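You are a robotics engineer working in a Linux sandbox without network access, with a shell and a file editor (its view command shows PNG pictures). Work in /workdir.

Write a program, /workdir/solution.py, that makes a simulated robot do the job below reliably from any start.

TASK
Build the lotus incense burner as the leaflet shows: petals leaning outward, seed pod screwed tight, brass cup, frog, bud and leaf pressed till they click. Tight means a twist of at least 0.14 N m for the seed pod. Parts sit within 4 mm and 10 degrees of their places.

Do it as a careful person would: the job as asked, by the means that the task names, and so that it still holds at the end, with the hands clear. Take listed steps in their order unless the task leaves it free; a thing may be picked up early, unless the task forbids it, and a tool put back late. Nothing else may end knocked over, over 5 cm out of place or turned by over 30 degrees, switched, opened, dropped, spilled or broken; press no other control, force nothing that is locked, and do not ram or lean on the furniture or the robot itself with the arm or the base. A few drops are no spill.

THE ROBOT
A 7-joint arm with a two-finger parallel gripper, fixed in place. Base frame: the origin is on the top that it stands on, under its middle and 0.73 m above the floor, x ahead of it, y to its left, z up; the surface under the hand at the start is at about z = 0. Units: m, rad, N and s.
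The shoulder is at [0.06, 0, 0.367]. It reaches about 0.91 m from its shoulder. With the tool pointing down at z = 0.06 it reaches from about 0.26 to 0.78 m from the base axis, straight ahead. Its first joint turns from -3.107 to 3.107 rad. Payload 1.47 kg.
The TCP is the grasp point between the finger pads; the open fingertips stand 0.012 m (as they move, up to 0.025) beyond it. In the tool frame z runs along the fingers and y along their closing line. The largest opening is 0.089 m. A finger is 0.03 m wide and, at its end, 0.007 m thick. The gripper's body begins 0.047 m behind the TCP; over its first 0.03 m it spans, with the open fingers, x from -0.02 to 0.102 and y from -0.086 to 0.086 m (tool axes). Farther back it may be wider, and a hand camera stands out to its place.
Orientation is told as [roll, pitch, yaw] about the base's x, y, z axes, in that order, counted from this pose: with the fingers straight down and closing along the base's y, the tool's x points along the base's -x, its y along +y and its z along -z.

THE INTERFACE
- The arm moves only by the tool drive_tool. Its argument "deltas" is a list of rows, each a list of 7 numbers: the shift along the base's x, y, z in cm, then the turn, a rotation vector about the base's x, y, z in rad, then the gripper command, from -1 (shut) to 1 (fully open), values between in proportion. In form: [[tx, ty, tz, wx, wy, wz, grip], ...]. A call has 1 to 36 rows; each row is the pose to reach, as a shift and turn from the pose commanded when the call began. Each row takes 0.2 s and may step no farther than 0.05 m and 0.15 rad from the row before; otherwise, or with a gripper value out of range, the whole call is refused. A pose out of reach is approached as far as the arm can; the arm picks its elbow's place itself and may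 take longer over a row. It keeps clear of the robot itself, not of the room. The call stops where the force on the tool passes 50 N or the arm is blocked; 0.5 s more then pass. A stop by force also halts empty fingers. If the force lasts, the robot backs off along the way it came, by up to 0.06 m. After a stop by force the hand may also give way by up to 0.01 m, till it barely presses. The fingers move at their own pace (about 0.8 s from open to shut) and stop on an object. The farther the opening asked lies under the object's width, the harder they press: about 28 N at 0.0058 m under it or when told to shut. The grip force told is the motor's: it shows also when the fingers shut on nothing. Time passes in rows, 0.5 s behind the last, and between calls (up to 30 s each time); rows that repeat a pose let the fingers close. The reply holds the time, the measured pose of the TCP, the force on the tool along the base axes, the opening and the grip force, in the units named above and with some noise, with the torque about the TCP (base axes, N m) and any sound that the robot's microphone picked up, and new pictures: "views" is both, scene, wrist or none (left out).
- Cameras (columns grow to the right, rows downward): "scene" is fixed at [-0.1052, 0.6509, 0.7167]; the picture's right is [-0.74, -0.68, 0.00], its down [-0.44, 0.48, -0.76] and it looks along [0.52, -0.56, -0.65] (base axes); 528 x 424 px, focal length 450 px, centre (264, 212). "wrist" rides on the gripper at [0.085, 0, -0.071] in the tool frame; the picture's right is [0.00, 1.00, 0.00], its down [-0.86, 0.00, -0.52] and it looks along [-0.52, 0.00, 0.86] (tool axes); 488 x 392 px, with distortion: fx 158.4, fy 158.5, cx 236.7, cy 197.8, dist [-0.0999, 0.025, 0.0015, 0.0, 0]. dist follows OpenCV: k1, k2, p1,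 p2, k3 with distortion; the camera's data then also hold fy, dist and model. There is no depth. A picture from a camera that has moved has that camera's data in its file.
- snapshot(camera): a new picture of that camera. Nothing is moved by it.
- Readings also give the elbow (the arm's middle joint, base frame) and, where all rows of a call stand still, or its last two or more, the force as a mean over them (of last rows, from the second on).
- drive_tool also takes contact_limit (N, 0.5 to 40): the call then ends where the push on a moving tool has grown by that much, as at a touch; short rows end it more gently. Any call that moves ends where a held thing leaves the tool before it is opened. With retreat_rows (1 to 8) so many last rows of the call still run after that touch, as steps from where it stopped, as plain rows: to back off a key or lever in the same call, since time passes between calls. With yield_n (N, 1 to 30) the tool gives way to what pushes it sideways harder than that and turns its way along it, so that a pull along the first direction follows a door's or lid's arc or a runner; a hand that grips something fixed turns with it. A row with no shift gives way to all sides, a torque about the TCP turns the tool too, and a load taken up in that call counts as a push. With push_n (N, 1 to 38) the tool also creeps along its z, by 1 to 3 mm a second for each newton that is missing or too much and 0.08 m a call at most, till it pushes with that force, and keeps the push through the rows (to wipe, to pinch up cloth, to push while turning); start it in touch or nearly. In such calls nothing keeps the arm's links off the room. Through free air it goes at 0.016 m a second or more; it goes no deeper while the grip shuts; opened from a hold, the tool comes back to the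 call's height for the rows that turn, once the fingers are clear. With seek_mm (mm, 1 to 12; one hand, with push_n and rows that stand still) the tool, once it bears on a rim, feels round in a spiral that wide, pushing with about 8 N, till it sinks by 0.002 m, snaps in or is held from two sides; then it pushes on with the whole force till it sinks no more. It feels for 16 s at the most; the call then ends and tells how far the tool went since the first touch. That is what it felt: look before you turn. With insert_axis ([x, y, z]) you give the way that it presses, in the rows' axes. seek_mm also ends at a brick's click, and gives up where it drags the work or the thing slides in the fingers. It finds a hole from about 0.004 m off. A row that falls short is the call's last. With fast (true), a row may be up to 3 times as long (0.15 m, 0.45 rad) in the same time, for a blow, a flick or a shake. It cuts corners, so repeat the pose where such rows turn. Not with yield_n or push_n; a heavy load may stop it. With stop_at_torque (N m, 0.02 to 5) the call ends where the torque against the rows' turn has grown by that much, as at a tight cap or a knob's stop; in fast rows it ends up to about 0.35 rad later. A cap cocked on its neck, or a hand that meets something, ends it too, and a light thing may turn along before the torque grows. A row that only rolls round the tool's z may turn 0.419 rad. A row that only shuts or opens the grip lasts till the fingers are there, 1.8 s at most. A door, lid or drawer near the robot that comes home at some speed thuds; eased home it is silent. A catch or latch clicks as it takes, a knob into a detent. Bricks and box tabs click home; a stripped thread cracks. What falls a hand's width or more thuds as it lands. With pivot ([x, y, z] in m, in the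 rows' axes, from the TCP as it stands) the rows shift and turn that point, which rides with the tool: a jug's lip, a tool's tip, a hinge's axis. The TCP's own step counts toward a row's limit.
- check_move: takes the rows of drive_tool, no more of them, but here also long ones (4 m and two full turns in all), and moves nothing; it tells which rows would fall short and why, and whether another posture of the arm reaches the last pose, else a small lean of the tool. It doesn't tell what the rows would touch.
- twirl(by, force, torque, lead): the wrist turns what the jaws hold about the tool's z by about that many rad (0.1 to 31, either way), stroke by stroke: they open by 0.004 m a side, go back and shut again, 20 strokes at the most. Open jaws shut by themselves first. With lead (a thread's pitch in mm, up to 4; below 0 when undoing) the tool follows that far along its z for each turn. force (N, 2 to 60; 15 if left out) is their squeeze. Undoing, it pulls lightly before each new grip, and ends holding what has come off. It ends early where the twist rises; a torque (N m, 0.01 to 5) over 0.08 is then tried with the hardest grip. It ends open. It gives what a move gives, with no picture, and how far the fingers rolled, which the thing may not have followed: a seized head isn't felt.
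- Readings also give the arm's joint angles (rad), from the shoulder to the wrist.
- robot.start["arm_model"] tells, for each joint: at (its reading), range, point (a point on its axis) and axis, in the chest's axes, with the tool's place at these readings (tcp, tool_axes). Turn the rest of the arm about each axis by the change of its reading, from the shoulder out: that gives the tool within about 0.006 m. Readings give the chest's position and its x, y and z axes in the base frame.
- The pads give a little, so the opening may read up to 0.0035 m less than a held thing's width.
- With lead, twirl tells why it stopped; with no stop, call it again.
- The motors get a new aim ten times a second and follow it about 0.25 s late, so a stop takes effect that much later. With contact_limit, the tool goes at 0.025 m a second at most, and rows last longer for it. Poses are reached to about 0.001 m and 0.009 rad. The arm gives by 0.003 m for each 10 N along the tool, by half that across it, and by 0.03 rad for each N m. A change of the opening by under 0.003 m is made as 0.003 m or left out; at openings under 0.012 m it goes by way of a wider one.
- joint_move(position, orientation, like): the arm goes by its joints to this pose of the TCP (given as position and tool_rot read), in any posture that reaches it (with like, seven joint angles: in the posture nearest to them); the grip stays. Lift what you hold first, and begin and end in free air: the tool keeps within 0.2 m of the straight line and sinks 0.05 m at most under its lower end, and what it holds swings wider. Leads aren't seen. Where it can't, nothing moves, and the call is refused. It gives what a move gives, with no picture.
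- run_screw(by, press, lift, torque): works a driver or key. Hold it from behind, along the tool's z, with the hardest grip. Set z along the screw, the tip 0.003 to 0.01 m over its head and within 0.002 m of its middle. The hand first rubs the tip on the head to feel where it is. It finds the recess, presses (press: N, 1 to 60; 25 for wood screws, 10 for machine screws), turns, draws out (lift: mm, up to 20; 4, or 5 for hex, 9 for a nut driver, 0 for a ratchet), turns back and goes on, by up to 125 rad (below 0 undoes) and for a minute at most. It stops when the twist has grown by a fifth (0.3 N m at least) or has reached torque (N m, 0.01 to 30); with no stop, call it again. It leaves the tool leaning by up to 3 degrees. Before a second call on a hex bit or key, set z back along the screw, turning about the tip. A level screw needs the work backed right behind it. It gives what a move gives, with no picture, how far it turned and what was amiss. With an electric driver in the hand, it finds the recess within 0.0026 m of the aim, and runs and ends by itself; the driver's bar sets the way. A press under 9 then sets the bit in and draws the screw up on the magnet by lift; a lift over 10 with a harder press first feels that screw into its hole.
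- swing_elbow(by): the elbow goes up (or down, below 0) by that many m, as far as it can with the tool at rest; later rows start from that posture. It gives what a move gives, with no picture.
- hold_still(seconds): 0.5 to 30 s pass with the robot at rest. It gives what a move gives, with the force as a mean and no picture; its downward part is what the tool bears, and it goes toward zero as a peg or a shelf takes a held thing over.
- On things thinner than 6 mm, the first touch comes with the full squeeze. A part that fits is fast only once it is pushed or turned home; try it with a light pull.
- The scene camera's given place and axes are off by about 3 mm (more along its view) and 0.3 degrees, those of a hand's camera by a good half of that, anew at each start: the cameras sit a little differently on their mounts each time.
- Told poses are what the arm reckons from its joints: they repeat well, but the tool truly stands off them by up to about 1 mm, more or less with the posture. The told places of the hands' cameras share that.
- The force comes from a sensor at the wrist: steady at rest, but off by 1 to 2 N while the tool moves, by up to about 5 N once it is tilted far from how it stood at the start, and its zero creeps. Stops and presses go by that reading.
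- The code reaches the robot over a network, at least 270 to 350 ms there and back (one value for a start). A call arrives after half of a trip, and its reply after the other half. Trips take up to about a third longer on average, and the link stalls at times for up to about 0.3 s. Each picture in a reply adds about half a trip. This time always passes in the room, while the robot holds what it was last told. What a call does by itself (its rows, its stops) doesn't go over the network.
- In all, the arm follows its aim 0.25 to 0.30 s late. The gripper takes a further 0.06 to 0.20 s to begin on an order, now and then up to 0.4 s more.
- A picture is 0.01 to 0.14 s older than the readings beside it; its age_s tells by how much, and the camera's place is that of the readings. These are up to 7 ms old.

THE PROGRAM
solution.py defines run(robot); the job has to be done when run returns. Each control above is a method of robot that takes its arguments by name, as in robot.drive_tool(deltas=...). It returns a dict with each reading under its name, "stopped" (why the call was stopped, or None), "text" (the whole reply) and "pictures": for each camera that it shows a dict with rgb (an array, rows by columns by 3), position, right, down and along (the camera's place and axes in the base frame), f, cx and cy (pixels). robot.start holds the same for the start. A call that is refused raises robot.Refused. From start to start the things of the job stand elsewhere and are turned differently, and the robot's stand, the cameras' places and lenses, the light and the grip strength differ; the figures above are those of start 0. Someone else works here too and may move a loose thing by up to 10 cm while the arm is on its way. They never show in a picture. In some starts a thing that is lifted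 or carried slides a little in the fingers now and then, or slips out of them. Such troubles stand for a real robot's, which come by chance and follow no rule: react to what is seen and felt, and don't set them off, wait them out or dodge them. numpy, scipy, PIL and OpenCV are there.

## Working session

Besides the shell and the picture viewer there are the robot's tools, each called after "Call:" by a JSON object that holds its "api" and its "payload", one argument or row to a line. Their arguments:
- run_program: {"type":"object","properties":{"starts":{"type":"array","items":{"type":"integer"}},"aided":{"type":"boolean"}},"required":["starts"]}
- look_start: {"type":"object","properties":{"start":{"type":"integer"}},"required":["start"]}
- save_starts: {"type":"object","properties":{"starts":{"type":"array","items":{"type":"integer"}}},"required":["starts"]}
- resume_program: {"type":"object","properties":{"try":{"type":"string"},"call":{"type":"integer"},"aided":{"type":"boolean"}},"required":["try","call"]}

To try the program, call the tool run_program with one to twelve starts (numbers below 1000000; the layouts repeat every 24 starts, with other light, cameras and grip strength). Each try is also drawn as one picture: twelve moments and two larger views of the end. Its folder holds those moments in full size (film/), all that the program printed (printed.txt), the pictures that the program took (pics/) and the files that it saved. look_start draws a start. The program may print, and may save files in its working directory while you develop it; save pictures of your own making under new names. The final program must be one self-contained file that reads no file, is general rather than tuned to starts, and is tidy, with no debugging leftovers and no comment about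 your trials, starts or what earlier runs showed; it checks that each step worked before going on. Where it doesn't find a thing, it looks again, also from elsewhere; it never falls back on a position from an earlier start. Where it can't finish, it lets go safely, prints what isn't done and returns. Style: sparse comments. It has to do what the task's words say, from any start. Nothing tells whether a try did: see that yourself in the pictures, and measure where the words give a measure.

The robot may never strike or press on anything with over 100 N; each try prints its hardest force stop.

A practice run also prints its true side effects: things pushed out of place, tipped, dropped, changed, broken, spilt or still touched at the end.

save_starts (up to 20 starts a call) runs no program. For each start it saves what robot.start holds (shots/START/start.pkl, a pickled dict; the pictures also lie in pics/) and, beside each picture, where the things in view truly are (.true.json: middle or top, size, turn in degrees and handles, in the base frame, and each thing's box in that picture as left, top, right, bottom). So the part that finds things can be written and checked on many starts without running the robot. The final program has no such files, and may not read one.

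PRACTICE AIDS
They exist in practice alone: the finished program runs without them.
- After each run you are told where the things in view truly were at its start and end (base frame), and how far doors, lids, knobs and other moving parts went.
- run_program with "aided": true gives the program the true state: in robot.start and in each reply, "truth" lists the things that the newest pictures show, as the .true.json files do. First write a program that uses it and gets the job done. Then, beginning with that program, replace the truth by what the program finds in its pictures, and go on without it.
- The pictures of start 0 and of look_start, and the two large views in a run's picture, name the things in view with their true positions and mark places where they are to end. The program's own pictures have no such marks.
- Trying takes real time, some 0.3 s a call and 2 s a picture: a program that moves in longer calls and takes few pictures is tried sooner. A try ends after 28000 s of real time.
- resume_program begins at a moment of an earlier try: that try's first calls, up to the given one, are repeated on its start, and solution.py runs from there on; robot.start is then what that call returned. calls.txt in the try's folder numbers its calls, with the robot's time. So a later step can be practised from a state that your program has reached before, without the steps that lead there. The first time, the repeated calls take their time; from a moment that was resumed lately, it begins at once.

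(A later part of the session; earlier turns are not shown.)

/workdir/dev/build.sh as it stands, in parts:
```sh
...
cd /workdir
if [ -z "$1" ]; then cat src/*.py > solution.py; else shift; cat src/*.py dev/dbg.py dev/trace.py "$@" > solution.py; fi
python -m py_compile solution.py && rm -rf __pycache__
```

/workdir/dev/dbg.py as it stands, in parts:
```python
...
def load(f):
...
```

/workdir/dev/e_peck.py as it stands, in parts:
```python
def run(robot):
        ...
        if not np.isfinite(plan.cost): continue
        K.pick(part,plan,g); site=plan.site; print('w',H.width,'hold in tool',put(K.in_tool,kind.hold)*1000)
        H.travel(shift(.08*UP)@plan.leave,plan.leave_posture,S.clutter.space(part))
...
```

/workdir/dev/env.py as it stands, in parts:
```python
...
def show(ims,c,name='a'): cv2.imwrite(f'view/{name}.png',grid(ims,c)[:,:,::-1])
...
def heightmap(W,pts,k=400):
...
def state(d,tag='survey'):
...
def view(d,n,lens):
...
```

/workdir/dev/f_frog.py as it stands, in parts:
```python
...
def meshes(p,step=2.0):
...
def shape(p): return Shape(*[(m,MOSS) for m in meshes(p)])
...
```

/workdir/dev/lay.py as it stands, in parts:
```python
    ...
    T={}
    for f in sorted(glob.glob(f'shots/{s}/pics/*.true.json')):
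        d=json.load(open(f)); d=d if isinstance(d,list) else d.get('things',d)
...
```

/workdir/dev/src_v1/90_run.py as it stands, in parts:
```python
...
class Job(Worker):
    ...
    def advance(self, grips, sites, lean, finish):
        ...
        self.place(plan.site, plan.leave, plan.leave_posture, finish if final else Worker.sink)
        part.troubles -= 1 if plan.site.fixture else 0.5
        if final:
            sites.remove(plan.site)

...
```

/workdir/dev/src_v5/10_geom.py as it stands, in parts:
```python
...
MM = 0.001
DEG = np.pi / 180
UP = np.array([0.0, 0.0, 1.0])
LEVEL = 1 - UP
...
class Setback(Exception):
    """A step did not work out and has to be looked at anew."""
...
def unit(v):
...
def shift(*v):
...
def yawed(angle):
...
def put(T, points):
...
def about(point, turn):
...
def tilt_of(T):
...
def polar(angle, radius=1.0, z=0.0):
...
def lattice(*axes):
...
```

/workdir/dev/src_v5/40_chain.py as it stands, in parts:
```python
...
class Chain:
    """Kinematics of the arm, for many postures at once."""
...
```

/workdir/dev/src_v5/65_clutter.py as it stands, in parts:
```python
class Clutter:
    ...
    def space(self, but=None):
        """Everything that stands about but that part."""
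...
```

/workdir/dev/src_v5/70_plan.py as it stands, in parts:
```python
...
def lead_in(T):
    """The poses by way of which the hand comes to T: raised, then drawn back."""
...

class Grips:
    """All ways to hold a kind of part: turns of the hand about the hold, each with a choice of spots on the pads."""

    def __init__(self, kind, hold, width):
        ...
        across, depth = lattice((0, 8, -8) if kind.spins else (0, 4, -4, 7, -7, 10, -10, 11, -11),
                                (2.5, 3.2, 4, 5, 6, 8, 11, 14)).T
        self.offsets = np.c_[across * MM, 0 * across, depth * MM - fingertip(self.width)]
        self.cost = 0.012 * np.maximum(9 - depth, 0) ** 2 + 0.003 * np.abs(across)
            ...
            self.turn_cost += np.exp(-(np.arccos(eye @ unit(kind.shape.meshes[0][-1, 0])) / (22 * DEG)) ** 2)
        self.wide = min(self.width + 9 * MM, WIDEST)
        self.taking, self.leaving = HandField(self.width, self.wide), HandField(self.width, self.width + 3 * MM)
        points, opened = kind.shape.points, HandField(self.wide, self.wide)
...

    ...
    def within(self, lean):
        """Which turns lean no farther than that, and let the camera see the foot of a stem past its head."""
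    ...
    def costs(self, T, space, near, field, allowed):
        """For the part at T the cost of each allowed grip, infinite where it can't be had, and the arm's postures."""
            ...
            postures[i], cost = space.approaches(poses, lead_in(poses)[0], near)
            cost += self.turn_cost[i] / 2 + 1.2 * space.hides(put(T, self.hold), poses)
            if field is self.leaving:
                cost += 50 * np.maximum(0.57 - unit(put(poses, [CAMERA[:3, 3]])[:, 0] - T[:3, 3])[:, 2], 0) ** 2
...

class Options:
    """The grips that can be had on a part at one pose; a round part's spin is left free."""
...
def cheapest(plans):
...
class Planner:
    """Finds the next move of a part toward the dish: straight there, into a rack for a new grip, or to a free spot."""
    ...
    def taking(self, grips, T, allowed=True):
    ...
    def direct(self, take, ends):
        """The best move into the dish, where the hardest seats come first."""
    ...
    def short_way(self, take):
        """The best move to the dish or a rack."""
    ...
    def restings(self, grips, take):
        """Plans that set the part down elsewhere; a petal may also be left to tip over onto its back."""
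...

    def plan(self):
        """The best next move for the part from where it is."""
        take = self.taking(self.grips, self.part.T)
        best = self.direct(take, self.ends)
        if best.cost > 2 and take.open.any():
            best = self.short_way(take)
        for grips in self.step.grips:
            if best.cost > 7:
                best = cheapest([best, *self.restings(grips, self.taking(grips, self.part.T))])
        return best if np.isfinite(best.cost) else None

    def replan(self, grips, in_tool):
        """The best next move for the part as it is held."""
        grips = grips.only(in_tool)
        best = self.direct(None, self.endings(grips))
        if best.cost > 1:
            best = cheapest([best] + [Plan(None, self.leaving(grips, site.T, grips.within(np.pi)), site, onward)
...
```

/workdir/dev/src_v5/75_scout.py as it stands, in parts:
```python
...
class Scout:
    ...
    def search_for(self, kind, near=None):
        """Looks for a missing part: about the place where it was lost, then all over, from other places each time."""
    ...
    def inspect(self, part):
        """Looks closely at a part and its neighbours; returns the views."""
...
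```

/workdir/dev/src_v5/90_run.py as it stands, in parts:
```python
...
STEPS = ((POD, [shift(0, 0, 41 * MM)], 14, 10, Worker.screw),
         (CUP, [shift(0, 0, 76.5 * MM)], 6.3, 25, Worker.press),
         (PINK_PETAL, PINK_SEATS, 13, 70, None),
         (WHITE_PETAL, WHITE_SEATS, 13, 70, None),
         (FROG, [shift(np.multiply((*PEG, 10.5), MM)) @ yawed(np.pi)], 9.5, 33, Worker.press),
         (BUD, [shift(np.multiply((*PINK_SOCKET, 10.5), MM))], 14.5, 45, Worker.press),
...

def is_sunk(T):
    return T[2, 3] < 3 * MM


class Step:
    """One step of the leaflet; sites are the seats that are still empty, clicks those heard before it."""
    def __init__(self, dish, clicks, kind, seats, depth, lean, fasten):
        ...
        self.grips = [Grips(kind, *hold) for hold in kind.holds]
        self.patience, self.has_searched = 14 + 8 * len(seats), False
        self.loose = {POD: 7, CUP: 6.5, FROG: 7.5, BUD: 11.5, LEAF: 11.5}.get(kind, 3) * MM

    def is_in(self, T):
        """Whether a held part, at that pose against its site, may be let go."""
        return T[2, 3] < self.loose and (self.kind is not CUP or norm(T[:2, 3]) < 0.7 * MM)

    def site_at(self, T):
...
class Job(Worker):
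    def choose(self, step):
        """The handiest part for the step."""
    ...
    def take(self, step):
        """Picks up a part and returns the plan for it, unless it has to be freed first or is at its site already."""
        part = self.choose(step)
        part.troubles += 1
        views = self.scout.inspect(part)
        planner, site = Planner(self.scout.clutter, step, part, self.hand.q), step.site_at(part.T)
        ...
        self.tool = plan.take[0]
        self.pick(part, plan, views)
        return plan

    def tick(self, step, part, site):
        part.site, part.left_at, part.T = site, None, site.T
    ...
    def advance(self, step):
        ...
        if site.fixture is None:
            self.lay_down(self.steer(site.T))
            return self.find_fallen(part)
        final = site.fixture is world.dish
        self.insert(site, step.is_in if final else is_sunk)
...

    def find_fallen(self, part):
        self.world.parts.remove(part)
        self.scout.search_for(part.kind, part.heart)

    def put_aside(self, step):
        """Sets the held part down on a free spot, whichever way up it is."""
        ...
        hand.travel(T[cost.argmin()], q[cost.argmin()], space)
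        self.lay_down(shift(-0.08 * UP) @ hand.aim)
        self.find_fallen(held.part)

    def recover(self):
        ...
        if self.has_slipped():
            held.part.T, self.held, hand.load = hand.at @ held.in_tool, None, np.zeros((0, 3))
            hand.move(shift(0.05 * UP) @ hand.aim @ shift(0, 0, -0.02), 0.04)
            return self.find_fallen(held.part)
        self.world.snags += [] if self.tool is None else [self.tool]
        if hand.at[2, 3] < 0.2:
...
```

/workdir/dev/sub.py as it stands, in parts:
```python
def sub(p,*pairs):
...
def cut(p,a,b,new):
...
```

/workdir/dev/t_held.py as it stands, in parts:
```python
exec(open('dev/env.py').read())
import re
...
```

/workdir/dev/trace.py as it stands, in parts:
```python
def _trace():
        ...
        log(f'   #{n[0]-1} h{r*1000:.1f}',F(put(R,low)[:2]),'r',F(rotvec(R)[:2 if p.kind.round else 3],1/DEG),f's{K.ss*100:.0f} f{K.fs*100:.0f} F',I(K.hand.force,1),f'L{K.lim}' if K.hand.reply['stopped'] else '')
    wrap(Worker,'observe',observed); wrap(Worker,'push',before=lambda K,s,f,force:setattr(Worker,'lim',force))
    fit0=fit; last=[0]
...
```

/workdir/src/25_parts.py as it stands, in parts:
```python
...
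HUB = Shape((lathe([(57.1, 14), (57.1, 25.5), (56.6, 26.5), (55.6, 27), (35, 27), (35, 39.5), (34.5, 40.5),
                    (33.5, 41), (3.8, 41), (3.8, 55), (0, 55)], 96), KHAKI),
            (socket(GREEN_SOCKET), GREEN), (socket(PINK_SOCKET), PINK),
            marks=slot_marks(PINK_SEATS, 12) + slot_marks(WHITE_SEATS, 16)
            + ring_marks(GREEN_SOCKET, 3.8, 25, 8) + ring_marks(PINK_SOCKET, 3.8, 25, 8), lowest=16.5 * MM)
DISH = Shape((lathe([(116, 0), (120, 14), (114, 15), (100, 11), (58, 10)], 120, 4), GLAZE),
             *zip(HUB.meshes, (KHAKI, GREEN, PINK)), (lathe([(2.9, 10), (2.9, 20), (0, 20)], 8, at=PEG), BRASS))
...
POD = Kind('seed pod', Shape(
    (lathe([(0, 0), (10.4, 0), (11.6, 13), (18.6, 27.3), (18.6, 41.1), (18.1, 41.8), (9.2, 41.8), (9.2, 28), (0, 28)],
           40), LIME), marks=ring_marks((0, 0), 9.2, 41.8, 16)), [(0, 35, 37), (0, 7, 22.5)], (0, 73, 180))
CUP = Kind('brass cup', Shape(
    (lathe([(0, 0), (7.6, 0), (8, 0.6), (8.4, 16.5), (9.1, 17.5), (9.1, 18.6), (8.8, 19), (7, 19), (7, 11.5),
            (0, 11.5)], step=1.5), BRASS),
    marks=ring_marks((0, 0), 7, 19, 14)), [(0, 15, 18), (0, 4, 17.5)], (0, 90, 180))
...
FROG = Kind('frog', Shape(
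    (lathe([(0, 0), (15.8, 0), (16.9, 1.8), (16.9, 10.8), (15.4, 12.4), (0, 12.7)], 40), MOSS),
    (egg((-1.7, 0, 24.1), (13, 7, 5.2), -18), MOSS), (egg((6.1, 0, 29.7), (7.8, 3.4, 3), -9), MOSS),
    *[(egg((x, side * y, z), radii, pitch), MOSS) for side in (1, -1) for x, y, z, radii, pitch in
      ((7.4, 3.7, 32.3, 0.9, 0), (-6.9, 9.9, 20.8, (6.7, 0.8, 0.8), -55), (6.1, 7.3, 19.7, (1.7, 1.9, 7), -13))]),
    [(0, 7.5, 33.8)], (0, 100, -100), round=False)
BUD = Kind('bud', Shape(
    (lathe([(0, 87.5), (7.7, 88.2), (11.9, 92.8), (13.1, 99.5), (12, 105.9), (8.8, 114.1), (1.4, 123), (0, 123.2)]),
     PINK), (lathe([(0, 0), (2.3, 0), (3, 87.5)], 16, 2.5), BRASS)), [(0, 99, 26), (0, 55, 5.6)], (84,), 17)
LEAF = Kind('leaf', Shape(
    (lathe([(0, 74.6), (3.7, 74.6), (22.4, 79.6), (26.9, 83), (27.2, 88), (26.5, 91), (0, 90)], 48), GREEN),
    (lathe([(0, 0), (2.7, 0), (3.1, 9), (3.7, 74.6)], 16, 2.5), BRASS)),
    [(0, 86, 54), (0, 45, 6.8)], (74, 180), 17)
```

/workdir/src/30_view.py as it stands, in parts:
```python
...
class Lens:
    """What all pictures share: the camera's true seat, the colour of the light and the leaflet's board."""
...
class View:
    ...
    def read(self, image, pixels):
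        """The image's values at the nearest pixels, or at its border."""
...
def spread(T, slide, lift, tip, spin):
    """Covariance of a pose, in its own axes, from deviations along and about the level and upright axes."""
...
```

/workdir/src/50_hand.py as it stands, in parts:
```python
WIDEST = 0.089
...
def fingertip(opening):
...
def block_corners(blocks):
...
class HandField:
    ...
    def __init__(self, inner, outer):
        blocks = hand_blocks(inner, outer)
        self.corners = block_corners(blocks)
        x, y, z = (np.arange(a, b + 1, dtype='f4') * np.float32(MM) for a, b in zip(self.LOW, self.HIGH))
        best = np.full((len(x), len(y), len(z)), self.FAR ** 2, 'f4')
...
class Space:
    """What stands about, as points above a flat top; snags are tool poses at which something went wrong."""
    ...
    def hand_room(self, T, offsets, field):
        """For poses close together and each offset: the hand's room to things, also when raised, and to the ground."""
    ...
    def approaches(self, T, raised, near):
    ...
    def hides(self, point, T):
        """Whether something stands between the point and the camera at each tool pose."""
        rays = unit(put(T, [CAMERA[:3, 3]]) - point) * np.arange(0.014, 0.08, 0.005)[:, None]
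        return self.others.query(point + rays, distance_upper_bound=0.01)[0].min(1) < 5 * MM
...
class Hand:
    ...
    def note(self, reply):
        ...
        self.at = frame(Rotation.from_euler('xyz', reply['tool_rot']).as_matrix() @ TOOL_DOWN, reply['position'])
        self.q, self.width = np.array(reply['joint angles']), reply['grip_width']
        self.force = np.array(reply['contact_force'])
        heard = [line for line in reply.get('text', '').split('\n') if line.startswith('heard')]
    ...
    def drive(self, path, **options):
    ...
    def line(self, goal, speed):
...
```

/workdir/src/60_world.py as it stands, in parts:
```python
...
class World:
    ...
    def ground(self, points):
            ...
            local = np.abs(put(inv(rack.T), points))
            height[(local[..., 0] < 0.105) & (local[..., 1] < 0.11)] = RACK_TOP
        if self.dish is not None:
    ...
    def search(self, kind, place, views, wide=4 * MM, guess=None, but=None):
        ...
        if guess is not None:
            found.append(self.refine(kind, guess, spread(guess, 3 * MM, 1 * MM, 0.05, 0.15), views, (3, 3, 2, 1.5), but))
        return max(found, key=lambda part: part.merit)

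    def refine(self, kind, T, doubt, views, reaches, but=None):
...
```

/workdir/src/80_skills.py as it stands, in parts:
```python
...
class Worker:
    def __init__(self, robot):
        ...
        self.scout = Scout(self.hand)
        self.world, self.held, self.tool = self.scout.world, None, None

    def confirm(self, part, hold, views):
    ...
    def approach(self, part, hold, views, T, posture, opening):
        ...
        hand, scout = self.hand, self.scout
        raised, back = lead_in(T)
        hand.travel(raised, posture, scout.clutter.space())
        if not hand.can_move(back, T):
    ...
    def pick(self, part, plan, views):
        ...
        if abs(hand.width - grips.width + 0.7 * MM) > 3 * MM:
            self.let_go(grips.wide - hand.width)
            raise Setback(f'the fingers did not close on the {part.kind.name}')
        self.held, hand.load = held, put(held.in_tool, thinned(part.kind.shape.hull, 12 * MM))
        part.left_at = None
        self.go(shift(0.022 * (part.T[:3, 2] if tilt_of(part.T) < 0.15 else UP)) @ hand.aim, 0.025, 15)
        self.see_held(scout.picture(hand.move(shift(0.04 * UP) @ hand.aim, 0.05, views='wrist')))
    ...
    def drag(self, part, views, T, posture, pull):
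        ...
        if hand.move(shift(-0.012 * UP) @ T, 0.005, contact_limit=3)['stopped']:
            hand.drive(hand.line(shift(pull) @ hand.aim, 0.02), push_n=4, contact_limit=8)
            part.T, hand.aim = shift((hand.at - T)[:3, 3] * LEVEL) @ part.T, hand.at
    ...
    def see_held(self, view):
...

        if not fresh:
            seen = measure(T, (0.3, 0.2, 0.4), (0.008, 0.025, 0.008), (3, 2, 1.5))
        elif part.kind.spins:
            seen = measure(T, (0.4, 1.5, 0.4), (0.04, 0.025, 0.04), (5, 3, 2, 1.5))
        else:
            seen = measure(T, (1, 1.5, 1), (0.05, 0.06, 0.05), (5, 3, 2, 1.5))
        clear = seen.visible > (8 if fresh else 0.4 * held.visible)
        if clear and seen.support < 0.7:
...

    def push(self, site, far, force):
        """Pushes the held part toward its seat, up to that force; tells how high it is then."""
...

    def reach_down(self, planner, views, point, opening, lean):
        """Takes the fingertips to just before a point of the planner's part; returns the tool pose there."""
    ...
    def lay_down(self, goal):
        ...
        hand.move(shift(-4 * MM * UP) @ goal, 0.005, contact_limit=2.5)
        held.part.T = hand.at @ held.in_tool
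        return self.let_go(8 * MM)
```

View /workdir/view/a.png

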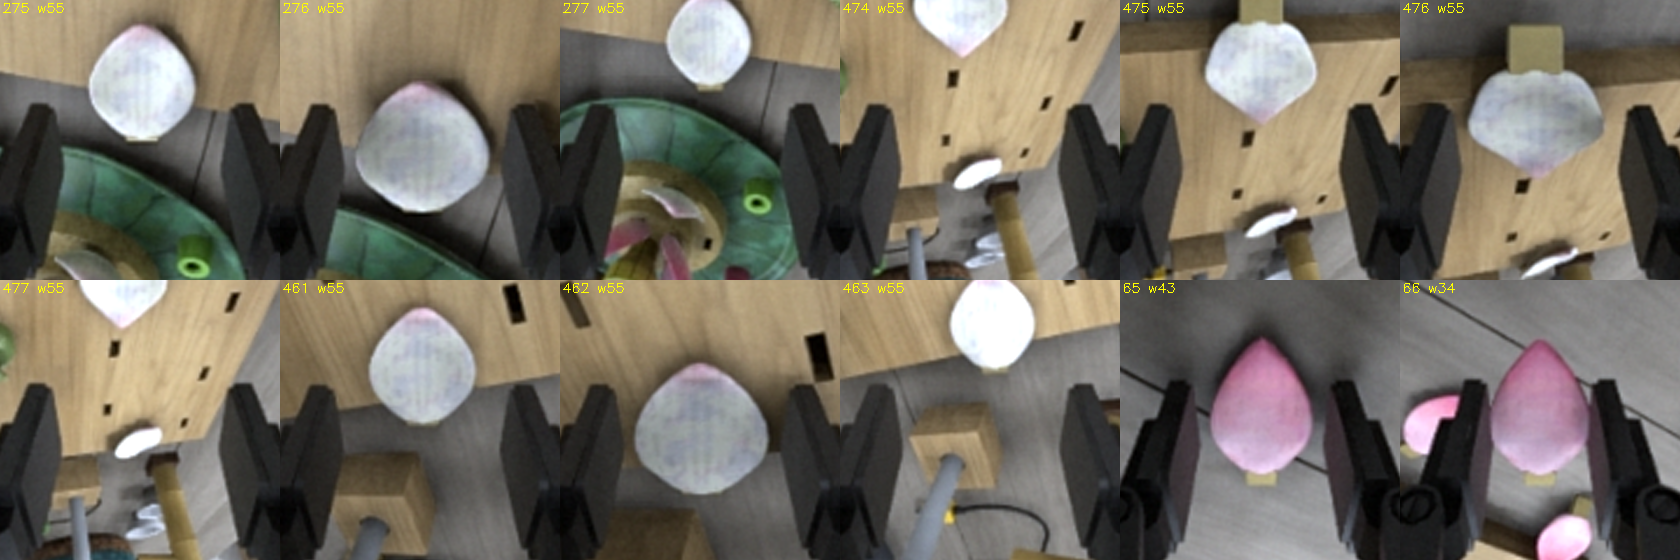

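```bash
cd /workdir; export OMP_NUM_THREADS=1; cat > /tmp/a.py <<'EOF'
exec(open('dev/env.py').read())
for s,tag,k,at in((51,'274',276,(294,217)),(51,'413',415,(290,215)),(51,'460',462,(243,458)),(51,'474',476,(286,214)),(51,'482',484,(283,216)),(51,'089',91,(400,-132)),(51,'190',192,(400,-132)),(51,'063',65,(483,-164)),(51,'248',250,(45,424)),(51,'280',282,(100,339))):
    d=f'runs/025_start{s}'; W,K=state(d,tag); p=min(W.parts,key=lambda p:norm(p.T[:2,3]*1000-at))
    V=[view(d,j,W.lens) for j in (k-4,k-3,k-2,k-1,k)]; v=V[-1]
    T=W.refine(p.kind,p.T,spread(p.T,1.5*MM,1*MM,.04,.06),V,(3,2,1.5),p).T
    h=put(inv(v.tool)@T,p.kind.hold); w=p.kind.holds[0][1]
    c=put(v.tool,lattice((-.015,.015),(-w/2,w/2),[fingertip(w)]))
    print(k,p.kind.name,'hold in tool',h*1000,'depth %.1f'%((fingertip(w)-h[2])*1000),'hold z %.1f'%(put(T,p.kind.hold)[2]*1000),'corners z',c[:,2]*1000,W.ground(c)*1000,v.r['contact_force'])
EOF
python /tmp/a.py
```

```text
276 white petal hold in tool [-10.14   0.22  20.65] depth 2.9 hold z 29.7 corners z [31.61 21.62 33.74 23.75] [20. 20. 20. 20.] [-0.2, 0.5, -1.0]
415 white petal hold in tool [-0.13  0.53 21.84] depth 1.7 hold z 29.0 corners z [31.29 21.56 33.33 23.6 ] [ 0.  0. 20. 20.] [0.4, 0.4, -1.2]
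462 white petal hold in tool [-11.02  -0.09  20.73] depth 2.8 hold z 29.3 corners z [30.92 21.42 33.26 23.76] [20. 20. 20. 20.] [-0.9, 0.1, -1.9]
476 white petal hold in tool [ 0.24 -1.15 25.12] depth -1.6 hold z 29.6 corners z [30.76 40.26 22.52 32.03] [20. 20.  0.  0.] [0.1, -0.9, -1.5]
484 white petal hold in tool [-0.1  -0.52 21.73] depth 1.8 hold z 29.4 corners z [23.61 33.74 21.64 31.77] [20. 20.  0.  0.] [0.8, -0.4, -1.9]
91 pink petal hold in tool [ 0.42 -0.26 22.31] depth 2.4 hold z 7.0 corners z [5.35 5.28 3.94 3.87] [0. 0. 0. 0.] [-0.6, -0.7, -1.0]
192 pink petal hold in tool [ 4.1  -0.02 22.94] depth 1.8 hold z 7.0 corners z [8.22 8.25 3.53 3.56] [0. 0. 0. 0.] [-0.2, -0.2, -1.0]
65 pink petal hold in tool [-4.47  0.11 22.46] depth 2.3 hold z 6.9 corners z [4.1  4.17 5.45 5.52] [0. 0. 0. 0.] [-1.1, -0.8, -0.4]
250 white petal hold in tool [ 6.88  0.08 18.15] depth 5.4 hold z 10.7 corners z [11.27 11.05  3.47  3.25] [0. 0. 0. 0.] [-0.3, 0.5, -1.1]
282 white petal hold in tool [ 3.96  0.05 18.1 ] depth 5.5 hold z 11.0 corners z [8.36 8.36 4.03 4.03] [0. 0. 0. 0.] [-0.6, 0.9, -0.9]
```

```bash
cd /workdir; export OMP_NUM_THREADS=1; cat > /tmp/a.py <<'EOF'
exec(open('dev/env.py').read())
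ims=[]
for s,tag in((51,'324'),(48,'survey'),(52,'survey'),(53,'survey')):
    d=f'runs/025_start{s}'; W,K=state(d,tag)
    for p in W.parts:
        if not p.kind.spins and not p.site:
            roll=np.arcsin(p.T[2,1])/DEG
            if abs(roll)>5: print(s,p.kind.name,(p.T[:3,3]*1000).round(),f't{tilt_of(p.T)/DEG:.0f} roll {roll:.0f}')
    im=heightmap(W,K.points,900); ims.append(im[130:620,:620] )
show(ims,2)
EOF
python /tmp/a.py; python - <<'EOF'
import json,glob
n=0
for s in range(24):
    t=json.load(open(glob.glob(f'/workdir/shots/{s}/pics/*scene.true.json')[0]))
    t=t if isinstance(t,list) else t.get('things',t)
    print(s,' '.join(f"{x['name'].split()[1][0]}{x.get('tilt',0):.0f}/{x['centre'][2]*1000:.0f}" for x in t if 'petal' in x['name']))
EOF
```

```text
51 white petal [295. 217.  25.] t46 roll 12
51 white petal [241. 467.  25.] t46 roll 12
48 white petal [236. 419.  25.] t45 roll 12
52 pink petal [433.  21.  12.] t44 roll -8
52 white petal [177. 646.  16.] t23 roll 16
52 white petal [244. 650.  17.] t36 roll -16
53 white petal [294. 315.  26.] t46 roll 12
0 p35/22 p69/5 p69/5 p2/39 p69/5 w46/24 w52/6 w52/6 w2/37 w52/6
1 p69/5 p69/5 p69/5 w52/6 w52/6 w52/6 w52/6 w52/6
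2 p69/5 p69/5 p69/5 p69/5 w52/6 w52/6 w52/6 w52/6 w2/37
3 p2/39 p69/5 p69/5 p52/14 w52/6 w46/24 w46/24 w52/6 w52/6
4 p2/39 p69/5 p69/5 p69/5 p44/18 w29/21 w52/6 w2/37 w23/25 w52/6
5 p69/5 p69/5 p69/5 p69/5 p69/5 w20/23 w2/37 w46/24 w52/6
6 p2/39 p69/5 p69/5 p69/5 p69/5 w2/37 w52/6 w2/37 w52/6 w2/37 r0/10
7 p69/5 p69/5 p69/5 p113/4 p69/5 w52/6 w2/37 w52/6 w52/6 w2/37
8 p69/5 p2/39 p69/5 p69/5 p69/5 w52/6 w53/6 w52/6 w52/6 w2/37
9 p69/5 p69/5 p66/24 p69/5 p69/5 w25/21 w52/6 w2/37 w52/6
10 p69/5 p2/39 p69/5 p69/5 p69/5 w2/37 w52/6 w52/6 w2/37 w2/37
11 p69/5 p52/14 p69/5 p69/5 p70/5 w31/22 w52/6 w52/6 w52/6 w52/6
12 p69/5 p69/5 p69/5 p69/5 w52/6 w2/37 w46/24 w52/6 w2/37
13 p113/4 p69/5 p69/5 p2/39 p69/5 w2/37 w52/6 w52/6 w2/37 w2/37
14 p69/5 p69/5 p69/5 p69/5 w52/6 w52/6 w2/37 w52/6 w52/6
15 p2/39 p69/5 p69/5 p69/5 p69/5 w52/6 w2/37 w52/6 w52/6 w33/16
16 p2/39 p70/5 p69/5 p69/5 p67/6 w52/6 w2/37 w52/6 w52/6 w2/37
17 p69/5 p69/5 p69/5 p69/5 p69/5 w52/6 w52/6 w46/24 w52/6 w52/6
18 p69/5 p66/24 p69/5 p2/39 p69/5 w52/6 w52/6 w52/6 w2/37 w52/6
19 p69/5 p113/4 p38/22 p69/5 p69/5 w52/6 w52/6 w2/37 w52/6
20 p37/21 p2/39 p69/5 p36/21 p69/5 w52/6 w46/24 w52/6 w52/6 w52/6
21 p2/39 p69/5 p69/5 p38/20 p69/5 w52/6 w52/6 w29/22 w52/6 w2/37
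22 p69/5 p69/5 p2/39 p69/5 p69/5 w52/6 w52/6 w52/6 w52/6 w2/37
23 p2/39 p69/5 p69/5 p2/39 p69/5 w52/6 w52/6 w52/6 w52/6 w52/6
```

View /workdir/view/a.png

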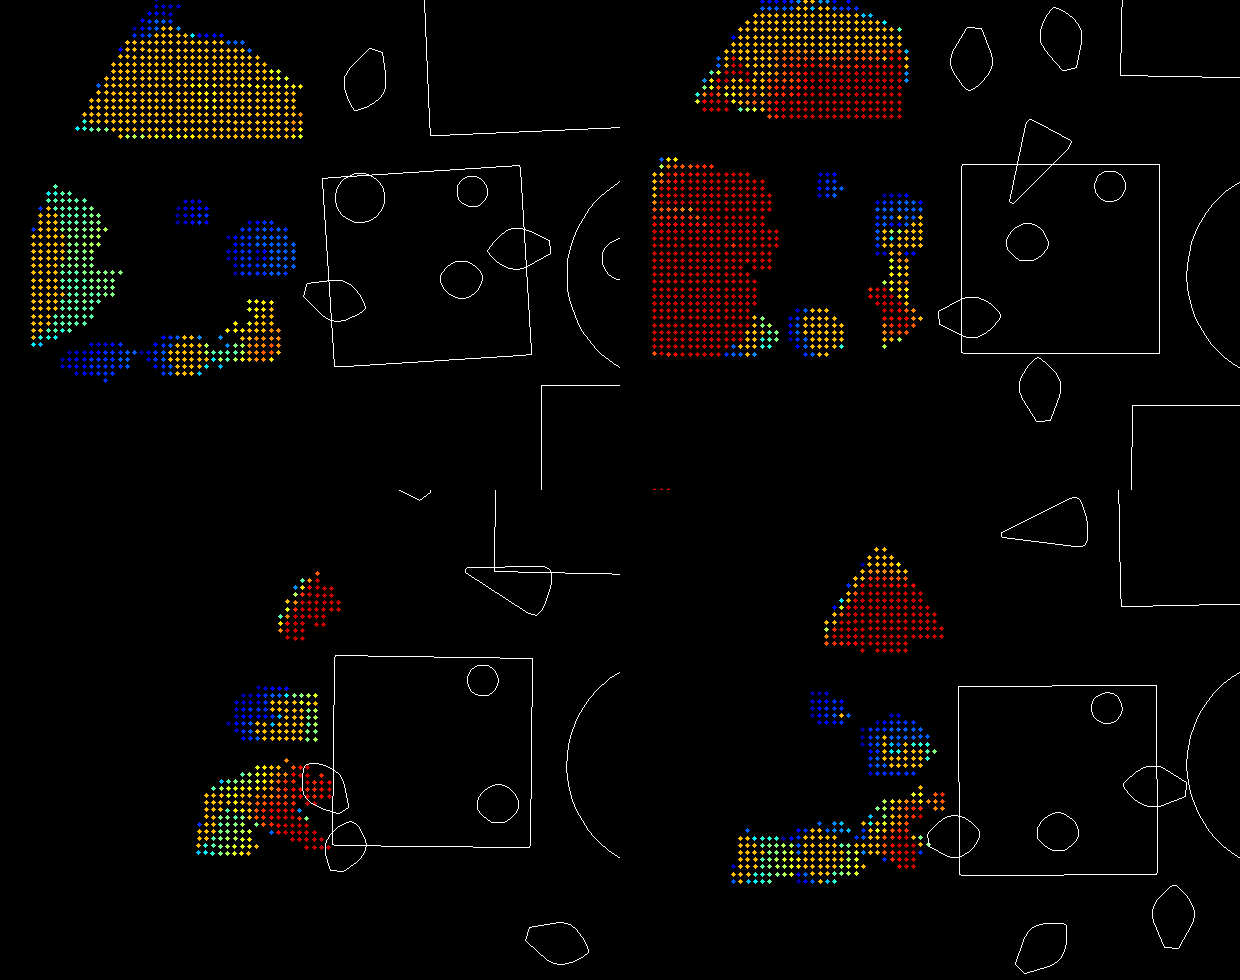

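```bash
cd /workdir
cat > /tmp/p3.py <<'EOF'
exec(open('dev/sub.py').read())
# grips
sub('src/70_plan.py',"""                                (2.5, 3.2, 4, 5, 6, 8, 11, 14)).T
""","""                                (2.5, 3.2, 4, 5, 6, 8, 11, 14) if kind.spins or by_tab else (4, 5, 6, 8, 11, 14)).T
""","""class Grips:
""","""def levelled(kind, T):
    \"\"\"A rolled petal's pose as level fingers meet it, with the hold as low as the lower edge.\"\"\"
    (hold, width), across = kind.holds[0], T[:3, 1]
    turn = unit(np.cross(across, across * LEVEL)) * abs(np.arcsin(across[2]))
    return shift(-width / 2 * abs(across[2]) * UP) @ about(put(T, hold), turn) @ T


class Grips:
""","""            cost += self.turn_cost[i] / 2 + 1.2 * space.hides(put(T, self.hold), poses)
""","""            cost += self.turn_cost[i] / 2 + sum(0.6 * space.hides(point, poses) for point in put(T, self.landmarks))
""","""        self.wide = min(self.width + 9 * MM, WIDEST)
""","""        self.landmarks = [hold, (hold + kind.shape.meshes[0][-1, 0]) / 2, hold * (0.5, 1, 0.5)]
        self.wide = min(self.width + 9 * MM, WIDEST)
""")
cut('src/70_plan.py','    def plan(self):','    def replan(','''    def plan(self):
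        """The best next move for the part from where it is."""
        T = self.part.T
        takes = [self.taking(self.grips, T)]
        if not self.kind.spins and 0.1 < abs(T[2, 1]) < 0.4:
            takes.append(self.taking(self.grips, levelled(self.kind, T)))
        best = self.direct(takes[0], self.ends)
        for take, enough in zip(takes, (2, 7)):
            if best.cost > enough and take.open.any():
                best = cheapest([best, self.short_way(take)])
        for take in takes + [self.taking(grips, T) for grips in self.step.grips[1:] if best.cost > 7]:
            if best.cost > 7:
                best = cheapest([best, *self.restings(take.grips, take)])
        return best if np.isfinite(best.cost) else None

''')
sub('src/50_hand.py',"np.arange(0.014, 0.08, 0.005)","np.arange(0.014, 0.11, 0.005)",
"""        self.corners = block_corners(blocks)
""","""        self.corners = np.vstack([block_corners(blocks), block_corners(blocks[:1] * (0.33, 0.33, 1, 1, 1))])
""")
sub('src/60_world.py',"(local[..., 0] < 0.105) & (local[..., 1] < 0.11)","(local[..., 0] < 0.1065) & (local[..., 1] < 0.1115)",
"""            found.append(self.refine(kind, guess, spread(guess, 3 * MM, 1 * MM, 0.05, 0.15), views, (3, 3, 2, 1.5), but))
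        return max(found, key=lambda part: part.merit)
""","""            found.append(self.refine(kind, guess, spread(guess, 3 * MM, 1 * MM, 0.05, 0.15), views, (3, 3, 2, 1.5), but))
        return max(found, key=lambda part: part.merit + (0 if guess is None else 0.04 * part.T[:3, 2] @ guess[:3, 2]))
""")
# skills
sub('src/80_skills.py',"push_n=4, contact_limit=8","push_n=4, contact_limit=16",
"""            if not fresh:
                tries.append(measure(view.T @ held.first, (0.3, 0.2, 0.4), (0.008, 0.025, 0.008), (3, 2, 1.5)))
""","""            if not fresh:
                tries.append(measure(view.T @ held.first, (0.3, 0.2, 0.4), (0.008, 0.025, 0.008), (3, 2, 1.5)))
            elif not part.kind.spins:
                square = np.cross(T[:3, 1], axes[:, 1]) * (T[:3, 1] @ axes[:, 1])
                tries += [measure(shift(drop * UP) @ about(hold, square) @ T, (2, 1.5, 2), (0.08, 0.1, 0.08), (5, 4, 3, 2))
                          for drop in (-3 * MM, 0, 3 * MM)]
""","""        self.world, self.held, self.tool = self.scout.world, None, None
""","""        self.world, self.held, self.tool, self.disturbed = self.scout.world, None, None, None
""","""        raised, back = lead_in(T)
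        hand.travel""","""        (raised, back), self.disturbed = lead_in(T), part
        hand.travel""","""            self.let_go(grips.wide - hand.width)
            raise Setback(f'the fingers did not close on the {part.kind.name}')
""","""            width = hand.width
            self.let_go(grips.wide - width)
            raise Setback(f'the fingers closed to {width / MM:.0f} mm, not on the {part.kind.name}')
""","        part.left_at = None\n        self.go(","        part.left_at = self.disturbed = None\n        self.go(",
"""        held.part.T = hand.at @ held.in_tool
        return self.let_go(8 * MM)
""","""        held.part.T, self.disturbed = hand.at @ held.in_tool, held.part
        self.let_go(8 * MM)
""")
cut('src/80_skills.py','    def push(self','    def reach_down(','''    def push(self, site, far, force, stir=False):
        """Pushes the held part toward its seat up to that force, perhaps stirring it; tells how high it is then."""
        hand = self.hand
        goal = shift(-(far + 0.45 * MM * force) * site.T[:3, 2]) @ hand.aim
        path = hand.line(goal, 0.002 if stir else 0.005)
        if stir:
            path = [shift(polar(1.2 * k, 0.7 * MM)) @ about(site.T[:3, 3], 0.025 * np.sin(0.75 * k) * UP) @ T
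                    for k, T in enumerate(path)]
        return self.observe(site, hand.drive(path + [goal], contact_limit=force, views='wrist'))

    def insert(self, site, is_in):
        """Lowers the held part into the opening, trying round about where it meets the rim."""
        hand, axis = self.hand, site.T[:3, 2]
        across = unit(hand.at[:3, 1] * LEVEL)
        for attempt in range(10):
            x, y, _ = polar(2.4 * attempt, np.sqrt(max(attempt - 1, 0)) * MM)
            aside = 0.8 * x * np.cross(UP, across) + 0.5 * y * across
            hand.move(self.steer(shift(aside + (site.depth + 2.5 * MM) * axis) @ site.T), 0.02)
            height = self.push(site, site.depth + 3 * MM, 3)
            for force, entered in ((5, 0.7 * MM), (9, 1.5 * MM)):
                while height < site.depth - entered:
                    before, height = height, self.push(site, min(max(height, 0) + 1 * MM, 0.05 / force), force, force > 5)
                    if height > before - 0.7 * MM or height < 1.5 * MM:
                        break
                if is_in(inv(site.T) @ self.held.part.T, force > 5):
                    return
            lift = shift(max(site.depth + 3 * MM - height, 2 * MM) * axis)
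            self.observe(site, hand.move(lift @ hand.aim, 0.02, contact_limit=12, views='wrist'))
        raise Setback(f'the {self.held.part.kind.name} does not go in')

''')
sub('src/90_run.py',"""def is_sunk(T):
    return T[2, 3] < 3 * MM
""","""def is_sunk(T, firmly):
    return T[2, 3] < (5 if firmly else 3) * MM
""","14 + 8 * len(seats), False","20 + 8 * len(seats), False",
"{POD: 7, CUP: 6.5, FROG: 7.5, BUD: 11.5, LEAF: 11.5}.get(kind, 3) * MM","{POD: 7, CUP: 4.6, FROG: 6, BUD: 8, LEAF: 8}.get(kind, 3.5) * MM",
"""    def is_in(self, T):
        \"\"\"Whether a held part, at that pose against its site, may be let go.\"\"\"
        return T[2, 3] < self.loose and (self.kind is not CUP or norm(T[:2, 3]) < 0.7 * MM)
""","""    def is_in(self, T, firmly):
        \"\"\"Whether a held part, at that pose against its site after a light or firm push, may be let go.\"\"\"
        return T[2, 3] < (self.loose if firmly or self.kind is POD else 2.8 * MM)
""","""        part = self.choose(step)
        part.troubles += 1
""","""        part, other, self.disturbed = self.choose(step), self.disturbed, None
        if other is not part and other in self.world.loose():
            self.scout.inspect(other)
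            return None
        part.troubles += 1
""","""            self.lay_down(self.steer(site.T))
            return self.find_fallen(part)
""","""            part.troubles -= 1
            return self.lay_down(self.steer(site.T))
""","""        self.lay_down(shift(-0.08 * UP) @ hand.aim)
        self.find_fallen(held.part)
""","""        self.lay_down(shift(-0.08 * UP) @ hand.aim)
""","""            held.part.T, self.held, hand.load = hand.at @ held.in_tool, None, np.zeros((0, 3))
            hand.move(shift(0.05 * UP) @ hand.aim @ shift(0, 0, -0.02), 0.04)
            return self.find_fallen(held.part)
""","""            place, self.held, hand.load = put(hand.at @ held.in_tool, held.part.kind.heart), None, np.zeros((0, 3))
            self.world.parts.remove(held.part)
            hand.move(shift(0.05 * UP) @ hand.aim @ shift(0, 0, -0.02), 0.04)
            return self.scout.search_for(held.part.kind, place)
""","""    def find_fallen(self, part):
        self.world.parts.remove(part)
        self.scout.search_for(part.kind, part.heart)

""","",
"""        self.pick(part, plan, views)
        return plan
""","""        self.pick(part, plan, views)
        is_as_planned = norm(np.cross(self.held.in_tool[:3, 1], (0, 1, 0))) < 0.1 or part.kind.spins
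        return plan if is_as_planned else None
""")
sub('dev/trace.py',"before=lambda K,s,f,force:","before=lambda K,s,f,force,stir=0:")
EOF
python /tmp/p3.py; dev/build.sh t; export OMP_NUM_THREADS=1; (python dev/t_lay.py runs/025_start48 runs/025_start52 runs/025_start49 > /tmp/1.txt &  python dev/t_lay.py runs/025_start51 runs/025_start53 runs/025_start50 >/tmp/2.txt; wait); cat /tmp/1.txt /tmp/2.txt
```

```text
Still running in the background as job /tmp/bash_jobs.1000/70f4b10d9e76 (pid 8424).
```

```bash
cat /tmp/1.txt /tmp/2.txt
```

```text
025_start48 pod D-0/8p0|cup D1/15p0|pink D-0/18 r3 D1/18 skip r5 D1/12 r6 D1/12 s10 r5 D1/12|white D-1/6 r5 D1/18 r5 D1/18 r3 D0/24 r5 D1/18|frog D2/0p0|bud D0/8p0|leaf r4 D0/8p0|cone D1/15
025_start52 pod D0/8p0|cup D1/0p0|pink D0/18 s9 r5 D2/18 skip skip r7 D3/18 skip DRAG skip r6 D2/12 NONE[ 415 -196    5]t69 NONE[ 415 -196    5]t69 NONE[ 415 -196    5]t69 NONE[ 415 -196    5]t69 NONE[ 415 -196    5]t69 NONE[ 415 -196    5]t69 NONE[ 415 -196    5]t69 NONE[ 415 -196    5]t69 NONE[ 415 -196    5]t69 UNDONE|white D-0/0 r7 D0/18 r3 D0/18 skip NONE[619 581   7]t51 skip NONE[619 581   7]t51 skip NONE[619 581   7]t51 skip NONE[619 581   7]t51 skip NONE[619 581   7]t51 skip NONE[619 581   7]t51 skip NONE[619 581   7]t51 skip NONE[619 581   7]t51 skip UNDONE|frog D0/8p0|bud D0/0p0|leaf s6 D1/30p0|cone D1/0
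025_start49 pod D0/8p0|cup D1/8p0|pink D1/18 s9 r4 D1/12 r5 D1/12 skip r6 D4/18 s11 r7 r5 r4 D1/12|white D4/6 r4 D0/18 r4 D1/12 r3 D-0/12 DRAG D2/12|frog D1/7p10|bud D0/0p0|leaf D0/0p0|cone D1/8
025_start51 pod D-0/8p0|cup D1/23p0|pink D1/18 s8 r5 D1/18 r9 D4/18 r5 r5 D0/12 r9 r6 D2/24|white r4 D-0/6 r4 D0/12 r4 D1/18 s8 r3 D1/18 r3 D0/6|frog s15 s15 s15 s15 s15 s15 UNDONE|bud D0/7p0|leaf D0/8p0|cone D1/15
```

```bash
cd /workdir; export OMP_NUM_THREADS=1; python - <<'EOF'
import json,glob
t=json.load(open(glob.glob('/workdir/shots/4/pics/*scene.true.json')[0])); t=t if isinstance(t,list) else t.get('things',t)
for x in t: print(x['name'],[round(c*1000) for c in x['centre']],x.get('tilt'),x.get('yaw'),end=' ; ')
EOF
cat > /tmp/a.py <<'EOF'
exec(open('dev/env.py').read())
def built(W,upto):
    for row in STEPS[:upto]:
        for seat in row[1]:
            p=W.loose(row[0])[0]; p.site=Site(W.dish,seat,0); p.T=p.site.T
W,K=state('runs/025_start51'); built(W,4); st=Step(W.dish,0,*STEPS[4]); p=W.loose(FROG)[0]; P=Planner(K,st,p,W.q)
G=P.grips; T=st.sites[0].T; print(T[:3,3],W.chain.foot,P.ends[0].open.sum(),P.ends[0].costs.min())
poses=T@G.turns; i=np.flatnonzero((G.within(60*DEG)&G.fits).any(1))
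room,floor=P.space.hand_room(poses[i],G.offsets,G.leaving); ok=((room>.9*MM)&(floor>-.5*MM)&G.fits[i]).any(1)
q,c=P.space.approaches(poses[i],lead_in(poses[i])[0],W.q)
for j in np.flatnonzero(ok)[::1]: 
    if np.isfinite(c[j]): print(f'lean {G.lean[i[j]]/DEG:.0f} z {poses[i[j]][:3,2]} x {poses[i[j]][:3,0]} room {room[j].max()*1000:.1f} c {c[j]:.1f}')
print(ok.sum(),np.isfinite(c).sum(),len(i))
EOF
python /tmp/a.py | tail -30; cat /tmp/2.txt | tail -2
```

```text
lotus leaf dish [292, 275, 28] 0 -85.0 ; small pink petal [238, 83, 39] 2 0.0 ; small pink petal [541, -92, 5] 69 -139.0 ; small pink petal [415, -191, 5] 69 -77.0 ; small pink petal [465, 128, 5] 69 -4.0 ; small pink petal [419, 8, 18] 44 -145.0 ; large white petal [263, 668, 21] 29 -87.0 ; large white petal [615, 580, 6] 52 38.0 ; large white petal [246, 471, 37] 2 0.0 ; large white petal [197, 642, 25] 23 1.0 ; large white petal [93, 402, 6] 52 -105.0 ; incense cone [457, 303, 17] 0 -66.0 ; seed pod [378, 75, 41] 0 90.0 ; brass incense cup [476, -92, 10] 0 60.0 ; lotus bud [378, -38, 66] 3 -90.0 ; lotus leaf [493, 467, 16] 74 -25.0 ; [0.18 0.06 0.01] [0.06 0.   0.  ] 0 inf
0 0 324
025_start51 pod D-0/8p0|cup D1/23p0|pink D1/18 s8 r5 D1/18 r9 D4/18 r5 r5 D0/12 r9 r6 D2/24|white r4 D-0/6 r4 D0/12 r4 D1/18 s8 r3 D1/18 r3 D0/6|frog s15 s15 s15 s15 s15 s15 UNDONE|bud D0/7p0|leaf D0/8p0|cone D1/15
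```

```bash
cd /workdir; export OMP_NUM_THREADS=1; cat /tmp/2.txt | tail -2; cat > dev/t_ends.py <<'EOF'
exec(open('dev/env.py').read())
import json
# cost of the last move of each step on each layout, with an otherwise empty table
GR={}
def world(s):
    st=pickle.load(open(f'shots/{s}/start.pkl','rb')); W=World(Chain(st),Lens())
    for f in glob.glob(f'shots/{s}/pics/*.true.json'):
        t=json.load(open(f)); t=t if isinstance(t,list) else t.get('things',t)
        for x in t:
            if 'dish' in x['name']: W.dish=Fixture(DISH,HUB,shift(x['centre'][0],x['centre'][1],0)@yawed((x['yaw']+90)*DEG))
    return W,np.array(st['joint angles'])
def ends(s,rows):
    W,q=world(s); o=f'{s} dish {(W.dish.T[:2,3]*1000).round()} '
    for k,row in enumerate(STEPS):
        if k in rows:
            if k not in GR: GR[k]=Grips(row[0],*row[0].holds[0])
            G=GR[k]; o+=f'|{row[0].name[:4]}'
            for j,seat in enumerate(row[1]):
                others=[put(W.dish.T@x,row[0].shape.points) for i,x in enumerate(row[1]) if i!=j]
                sp=Space(W.chain,[put(T,sh.points) for sh,T in W.covers()+[(DISH,W.dish.T)]]+others,[],W.ground)
                op=Options(G,W.dish.T@seat,sp,q,G.leaving,G.within(row[3]*DEG)); c=op.costs+G.cost
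                o+=f' {c.min():.1f}({op.open.sum()})'
        for seat in row[1]: W.parts.append(Part(row[0],W.dish.T@seat,1,1))
    print(o,flush=True)
if __name__=='__main__':
    for s in range(int(sys.argv[1]),int(sys.argv[2])): ends(s,[int(c) for c in sys.argv[3]])
EOF
timeout 500 python dev/t_ends.py 0 24 234567
```

```text
025_start51 pod D-0/8p0|cup D1/23p0|pink D1/18 s8 r5 D1/18 r9 D4/18 r5 r5 D0/12 r9 r6 D2/24|white r4 D-0/6 r4 D0/12 r4 D1/18 s8 r3 D1/18 r3 D0/6|frog s15 s15 s15 s15 s15 s15 UNDONE|bud D0/7p0|leaf D0/8p0|cone D1/15
0 dish [285.  35.] |pink 4.7(14) 3.2(27) 1.6(76) 1.4(73) 2.7(74)|whit 0.7(779) 0.8(788) 2.8(48) 3.4(87) 0.7(761)|frog 7.5(4)|bud 0.2(264)|leaf 0.2(216)|ince 1.5(108)
1 dish [ 305. -109.] |pink 3.0(48) 2.8(58) 1.4(92) 1.4(78) 2.0(97)|whit 0.6(924) 0.5(893) 1.6(444) 2.2(242) 0.9(739)|frog 5.9(2)|bud 0.2(264)|leaf 0.2(216)|ince 1.1(78)
2 dish [ 213. -242.] |pink 3.0(53) 1.7(80) 1.4(64) 1.5(88) 3.0(64)|whit 0.6(858) 0.4(911) 2.1(195) 1.6(667) 0.7(903)|frog 6.9(2)|bud 0.1(264)|leaf 0.1(216)|ince 0.9(108)
3 dish [265.  67.] |pink 4.8(2) 3.9(23) 1.8(76) 1.4(67) 2.9(50)|whit 0.6(849) 0.7(797) 3.5(95) 3.9(105) 0.9(721)|frog inf(0)|bud 0.3(264)|leaf 0.2(216)|ince 1.6(108)
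4 dish [292. 275.] |pink 1.8(68) 2.3(72) 1.6(100) 1.3(96) 1.3(92)|whit 0.2(1019) 0.5(1039) 0.8(1035) 1.8(212) 0.7(1010)|frog 5.4(4)|bud 0.1(264)|leaf 0.1(216)|ince 0.6(108)
5 dish [319. 182.] |pink 2.3(40) 2.8(49) 1.6(100) 1.4(70) 1.5(90)|whit 0.3(939) 0.7(899) 1.0(863) 2.1(171) 0.6(903)|frog inf(0)|bud 0.1(264)|leaf 0.1(216)|ince 0.5(108)
6 dish [ 294. -191.] |pink 2.8(57) 2.8(56) 1.5(88) 1.4(94) 1.8(92)|whit 0.6(909) 0.7(910) 1.5(705) 2.1(259) 0.6(925)|frog 5.6(2)|bud 0.3(264)|leaf 0.2(216)|ince 0.9(108)
7 dish [287. 198.] |pink 2.5(46) 3.1(51) 1.6(100) 1.3(70) 1.4(90)|whit 0.3(911) 0.6(927) 0.8(793) 2.2(173) 0.8(738)|frog inf(0)|bud 0.1(264)|leaf 0.1(216)|ince 0.8(108)
8 dish [319. 119.] |pink 3.0(40) 3.2(61) 1.6(82) 1.4(70) 1.6(84)|whit 0.6(882) 0.7(907) 1.7(415) 2.0(296) 0.6(746)|frog inf(0)|bud 0.2(264)|leaf 0.2(216)|ince 1.0(108)
9 dish [269.  40.] |pink 4.8(11) 4.2(23) 1.8(92) 1.4(78) 3.2(60)|whit 0.6(858) 0.8(792) 3.5(49) 3.6(96) 0.9(723)|frog inf(0)|bud 0.4(264)|leaf 0.3(216)|ince 1.6(108)
10 dish [340. 184.] |pink 2.1(44) 2.4(51) 1.5(98) 1.4(98) 1.5(92)|whit 0.6(1000) 0.7(1021) 1.1(887) 2.0(302) 0.6(1004)|frog inf(0)|bud 0.2(264)|leaf 0.2(216)|ince 0.6(108)
11 dish [352.  91.] |pink 3.5(34) 2.3(59) 1.5(76) 1.5(88) 1.9(100)|whit 0.7(953) 0.3(928) 1.9(304) 1.6(250) 0.8(921)|frog 5.3(2)|bud 0.1(264)|leaf 0.1(216)|ince 0.6(108)
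12 dish [336.  65.] |pink 3.2(53) 2.9(68) 1.5(96) 1.3(64) 1.7(80)|whit 0.6(869) 0.6(897) 1.6(287) 2.1(296) 0.5(927)|frog 5.7(2)|bud 0.1(264)|leaf 0.1(216)|ince 0.9(108)
13 dish [325.  89.] |pink 3.3(14) 2.9(77) 1.5(82) 1.4(64) 1.7(80)|whit 0.6(874) 0.7(904) 1.8(256) 2.2(220) 0.5(861)|frog 5.7(2)|bud 0.2(264)|leaf 0.1(216)|ince 1.0(108)
14 dish [318.  76.] |pink 1.5(76) 2.9(16) 3.4(16) 1.6(78) 1.3(55)|whit 0.9(697) 0.5(898) 0.6(915) 1.1(688) 2.4(124)|frog 2.5(4)|bud 0.6(216)|leaf 0.3(216)|ince 1.1(108)
15 dish [290. 183.] |pink 2.8(55) 3.1(45) 1.6(88) 1.3(78) 1.5(86)|whit 0.6(902) 0.7(907) 1.1(262) 2.2(204) 0.6(728)|frog inf(0)|bud 0.1(264)|leaf 0.1(216)|ince 0.8(108)
16 dish [320. 183.] |pink 2.3(42) 2.8(40) 1.6(92) 1.2(78) 1.4(82)|whit 0.2(909) 0.6(965) 0.8(1009) 2.3(144) 0.7(858)|frog inf(0)|bud 0.1(264)|leaf 0.1(216)|ince 0.5(108)
17 dish [277. 115.] |pink 3.1(10) 3.7(22) 1.6(78) 1.4(58) 1.9(94)|whit 0.5(897) 0.7(927) 2.2(135) 2.6(71) 0.9(684)|frog 7.0(4)|bud 0.2(264)|leaf 0.1(216)|ince 1.3(108)
18 dish [313. 178.] |pink 2.5(40) 2.9(45) 1.6(92) 1.4(70) 1.5(90)|whit 0.5(908) 0.6(908) 1.0(666) 2.2(152) 0.6(907)|frog inf(0)|bud 0.1(264)|leaf 0.1(216)|ince 0.6(108)
19 dish [288. 113.] |pink 3.2(16) 3.6(25) 1.6(86) 1.4(51) 1.8(86)|whit 0.6(887) 0.7(903) 2.2(152) 2.5(196) 0.8(699)|frog 6.7(4)|bud 0.2(264)|leaf 0.2(216)|ince 1.3(108)
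20 dish [352. -98.] |pink 2.7(53) 2.5(64) 1.4(82) 1.4(61) 1.6(108)|whit 0.6(923) 0.3(921) 1.0(752) 2.1(302) 0.8(945)|frog inf(0)|bud 0.1(264)|leaf 0.2(216)|ince 0.8(108)
21 dish [302. 132.] |pink 3.2(14) 3.0(69) 1.5(84) 1.4(90) 1.7(86)|whit 0.5(892) 0.7(903) 1.9(119) 2.1(257) 0.6(734)|frog inf(0)|bud 0.2(264)|leaf 0.2(216)|ince 1.0(108)
22 dish [ 299. -107.] |pink 3.4(31) 3.1(38) 1.6(76) 1.4(76) 2.0(85)|whit 0.7(843) 0.7(929) 2.1(494) 2.8(67) 0.6(759)|frog 6.4(2)|bud 0.2(264)|leaf 0.2(216)|ince 1.3(108)
23 dish [ 270. -281.] |pink 2.2(57) 1.8(65) 1.3(108) 1.2(88) 1.5(108)|whit 0.5(1014) 0.2(1032) 0.6(977) 1.8(193) 0.8(1034)|frog inf(0)|bud 0.1(264)|leaf 0.1(216)|ince 0.5(108)
```

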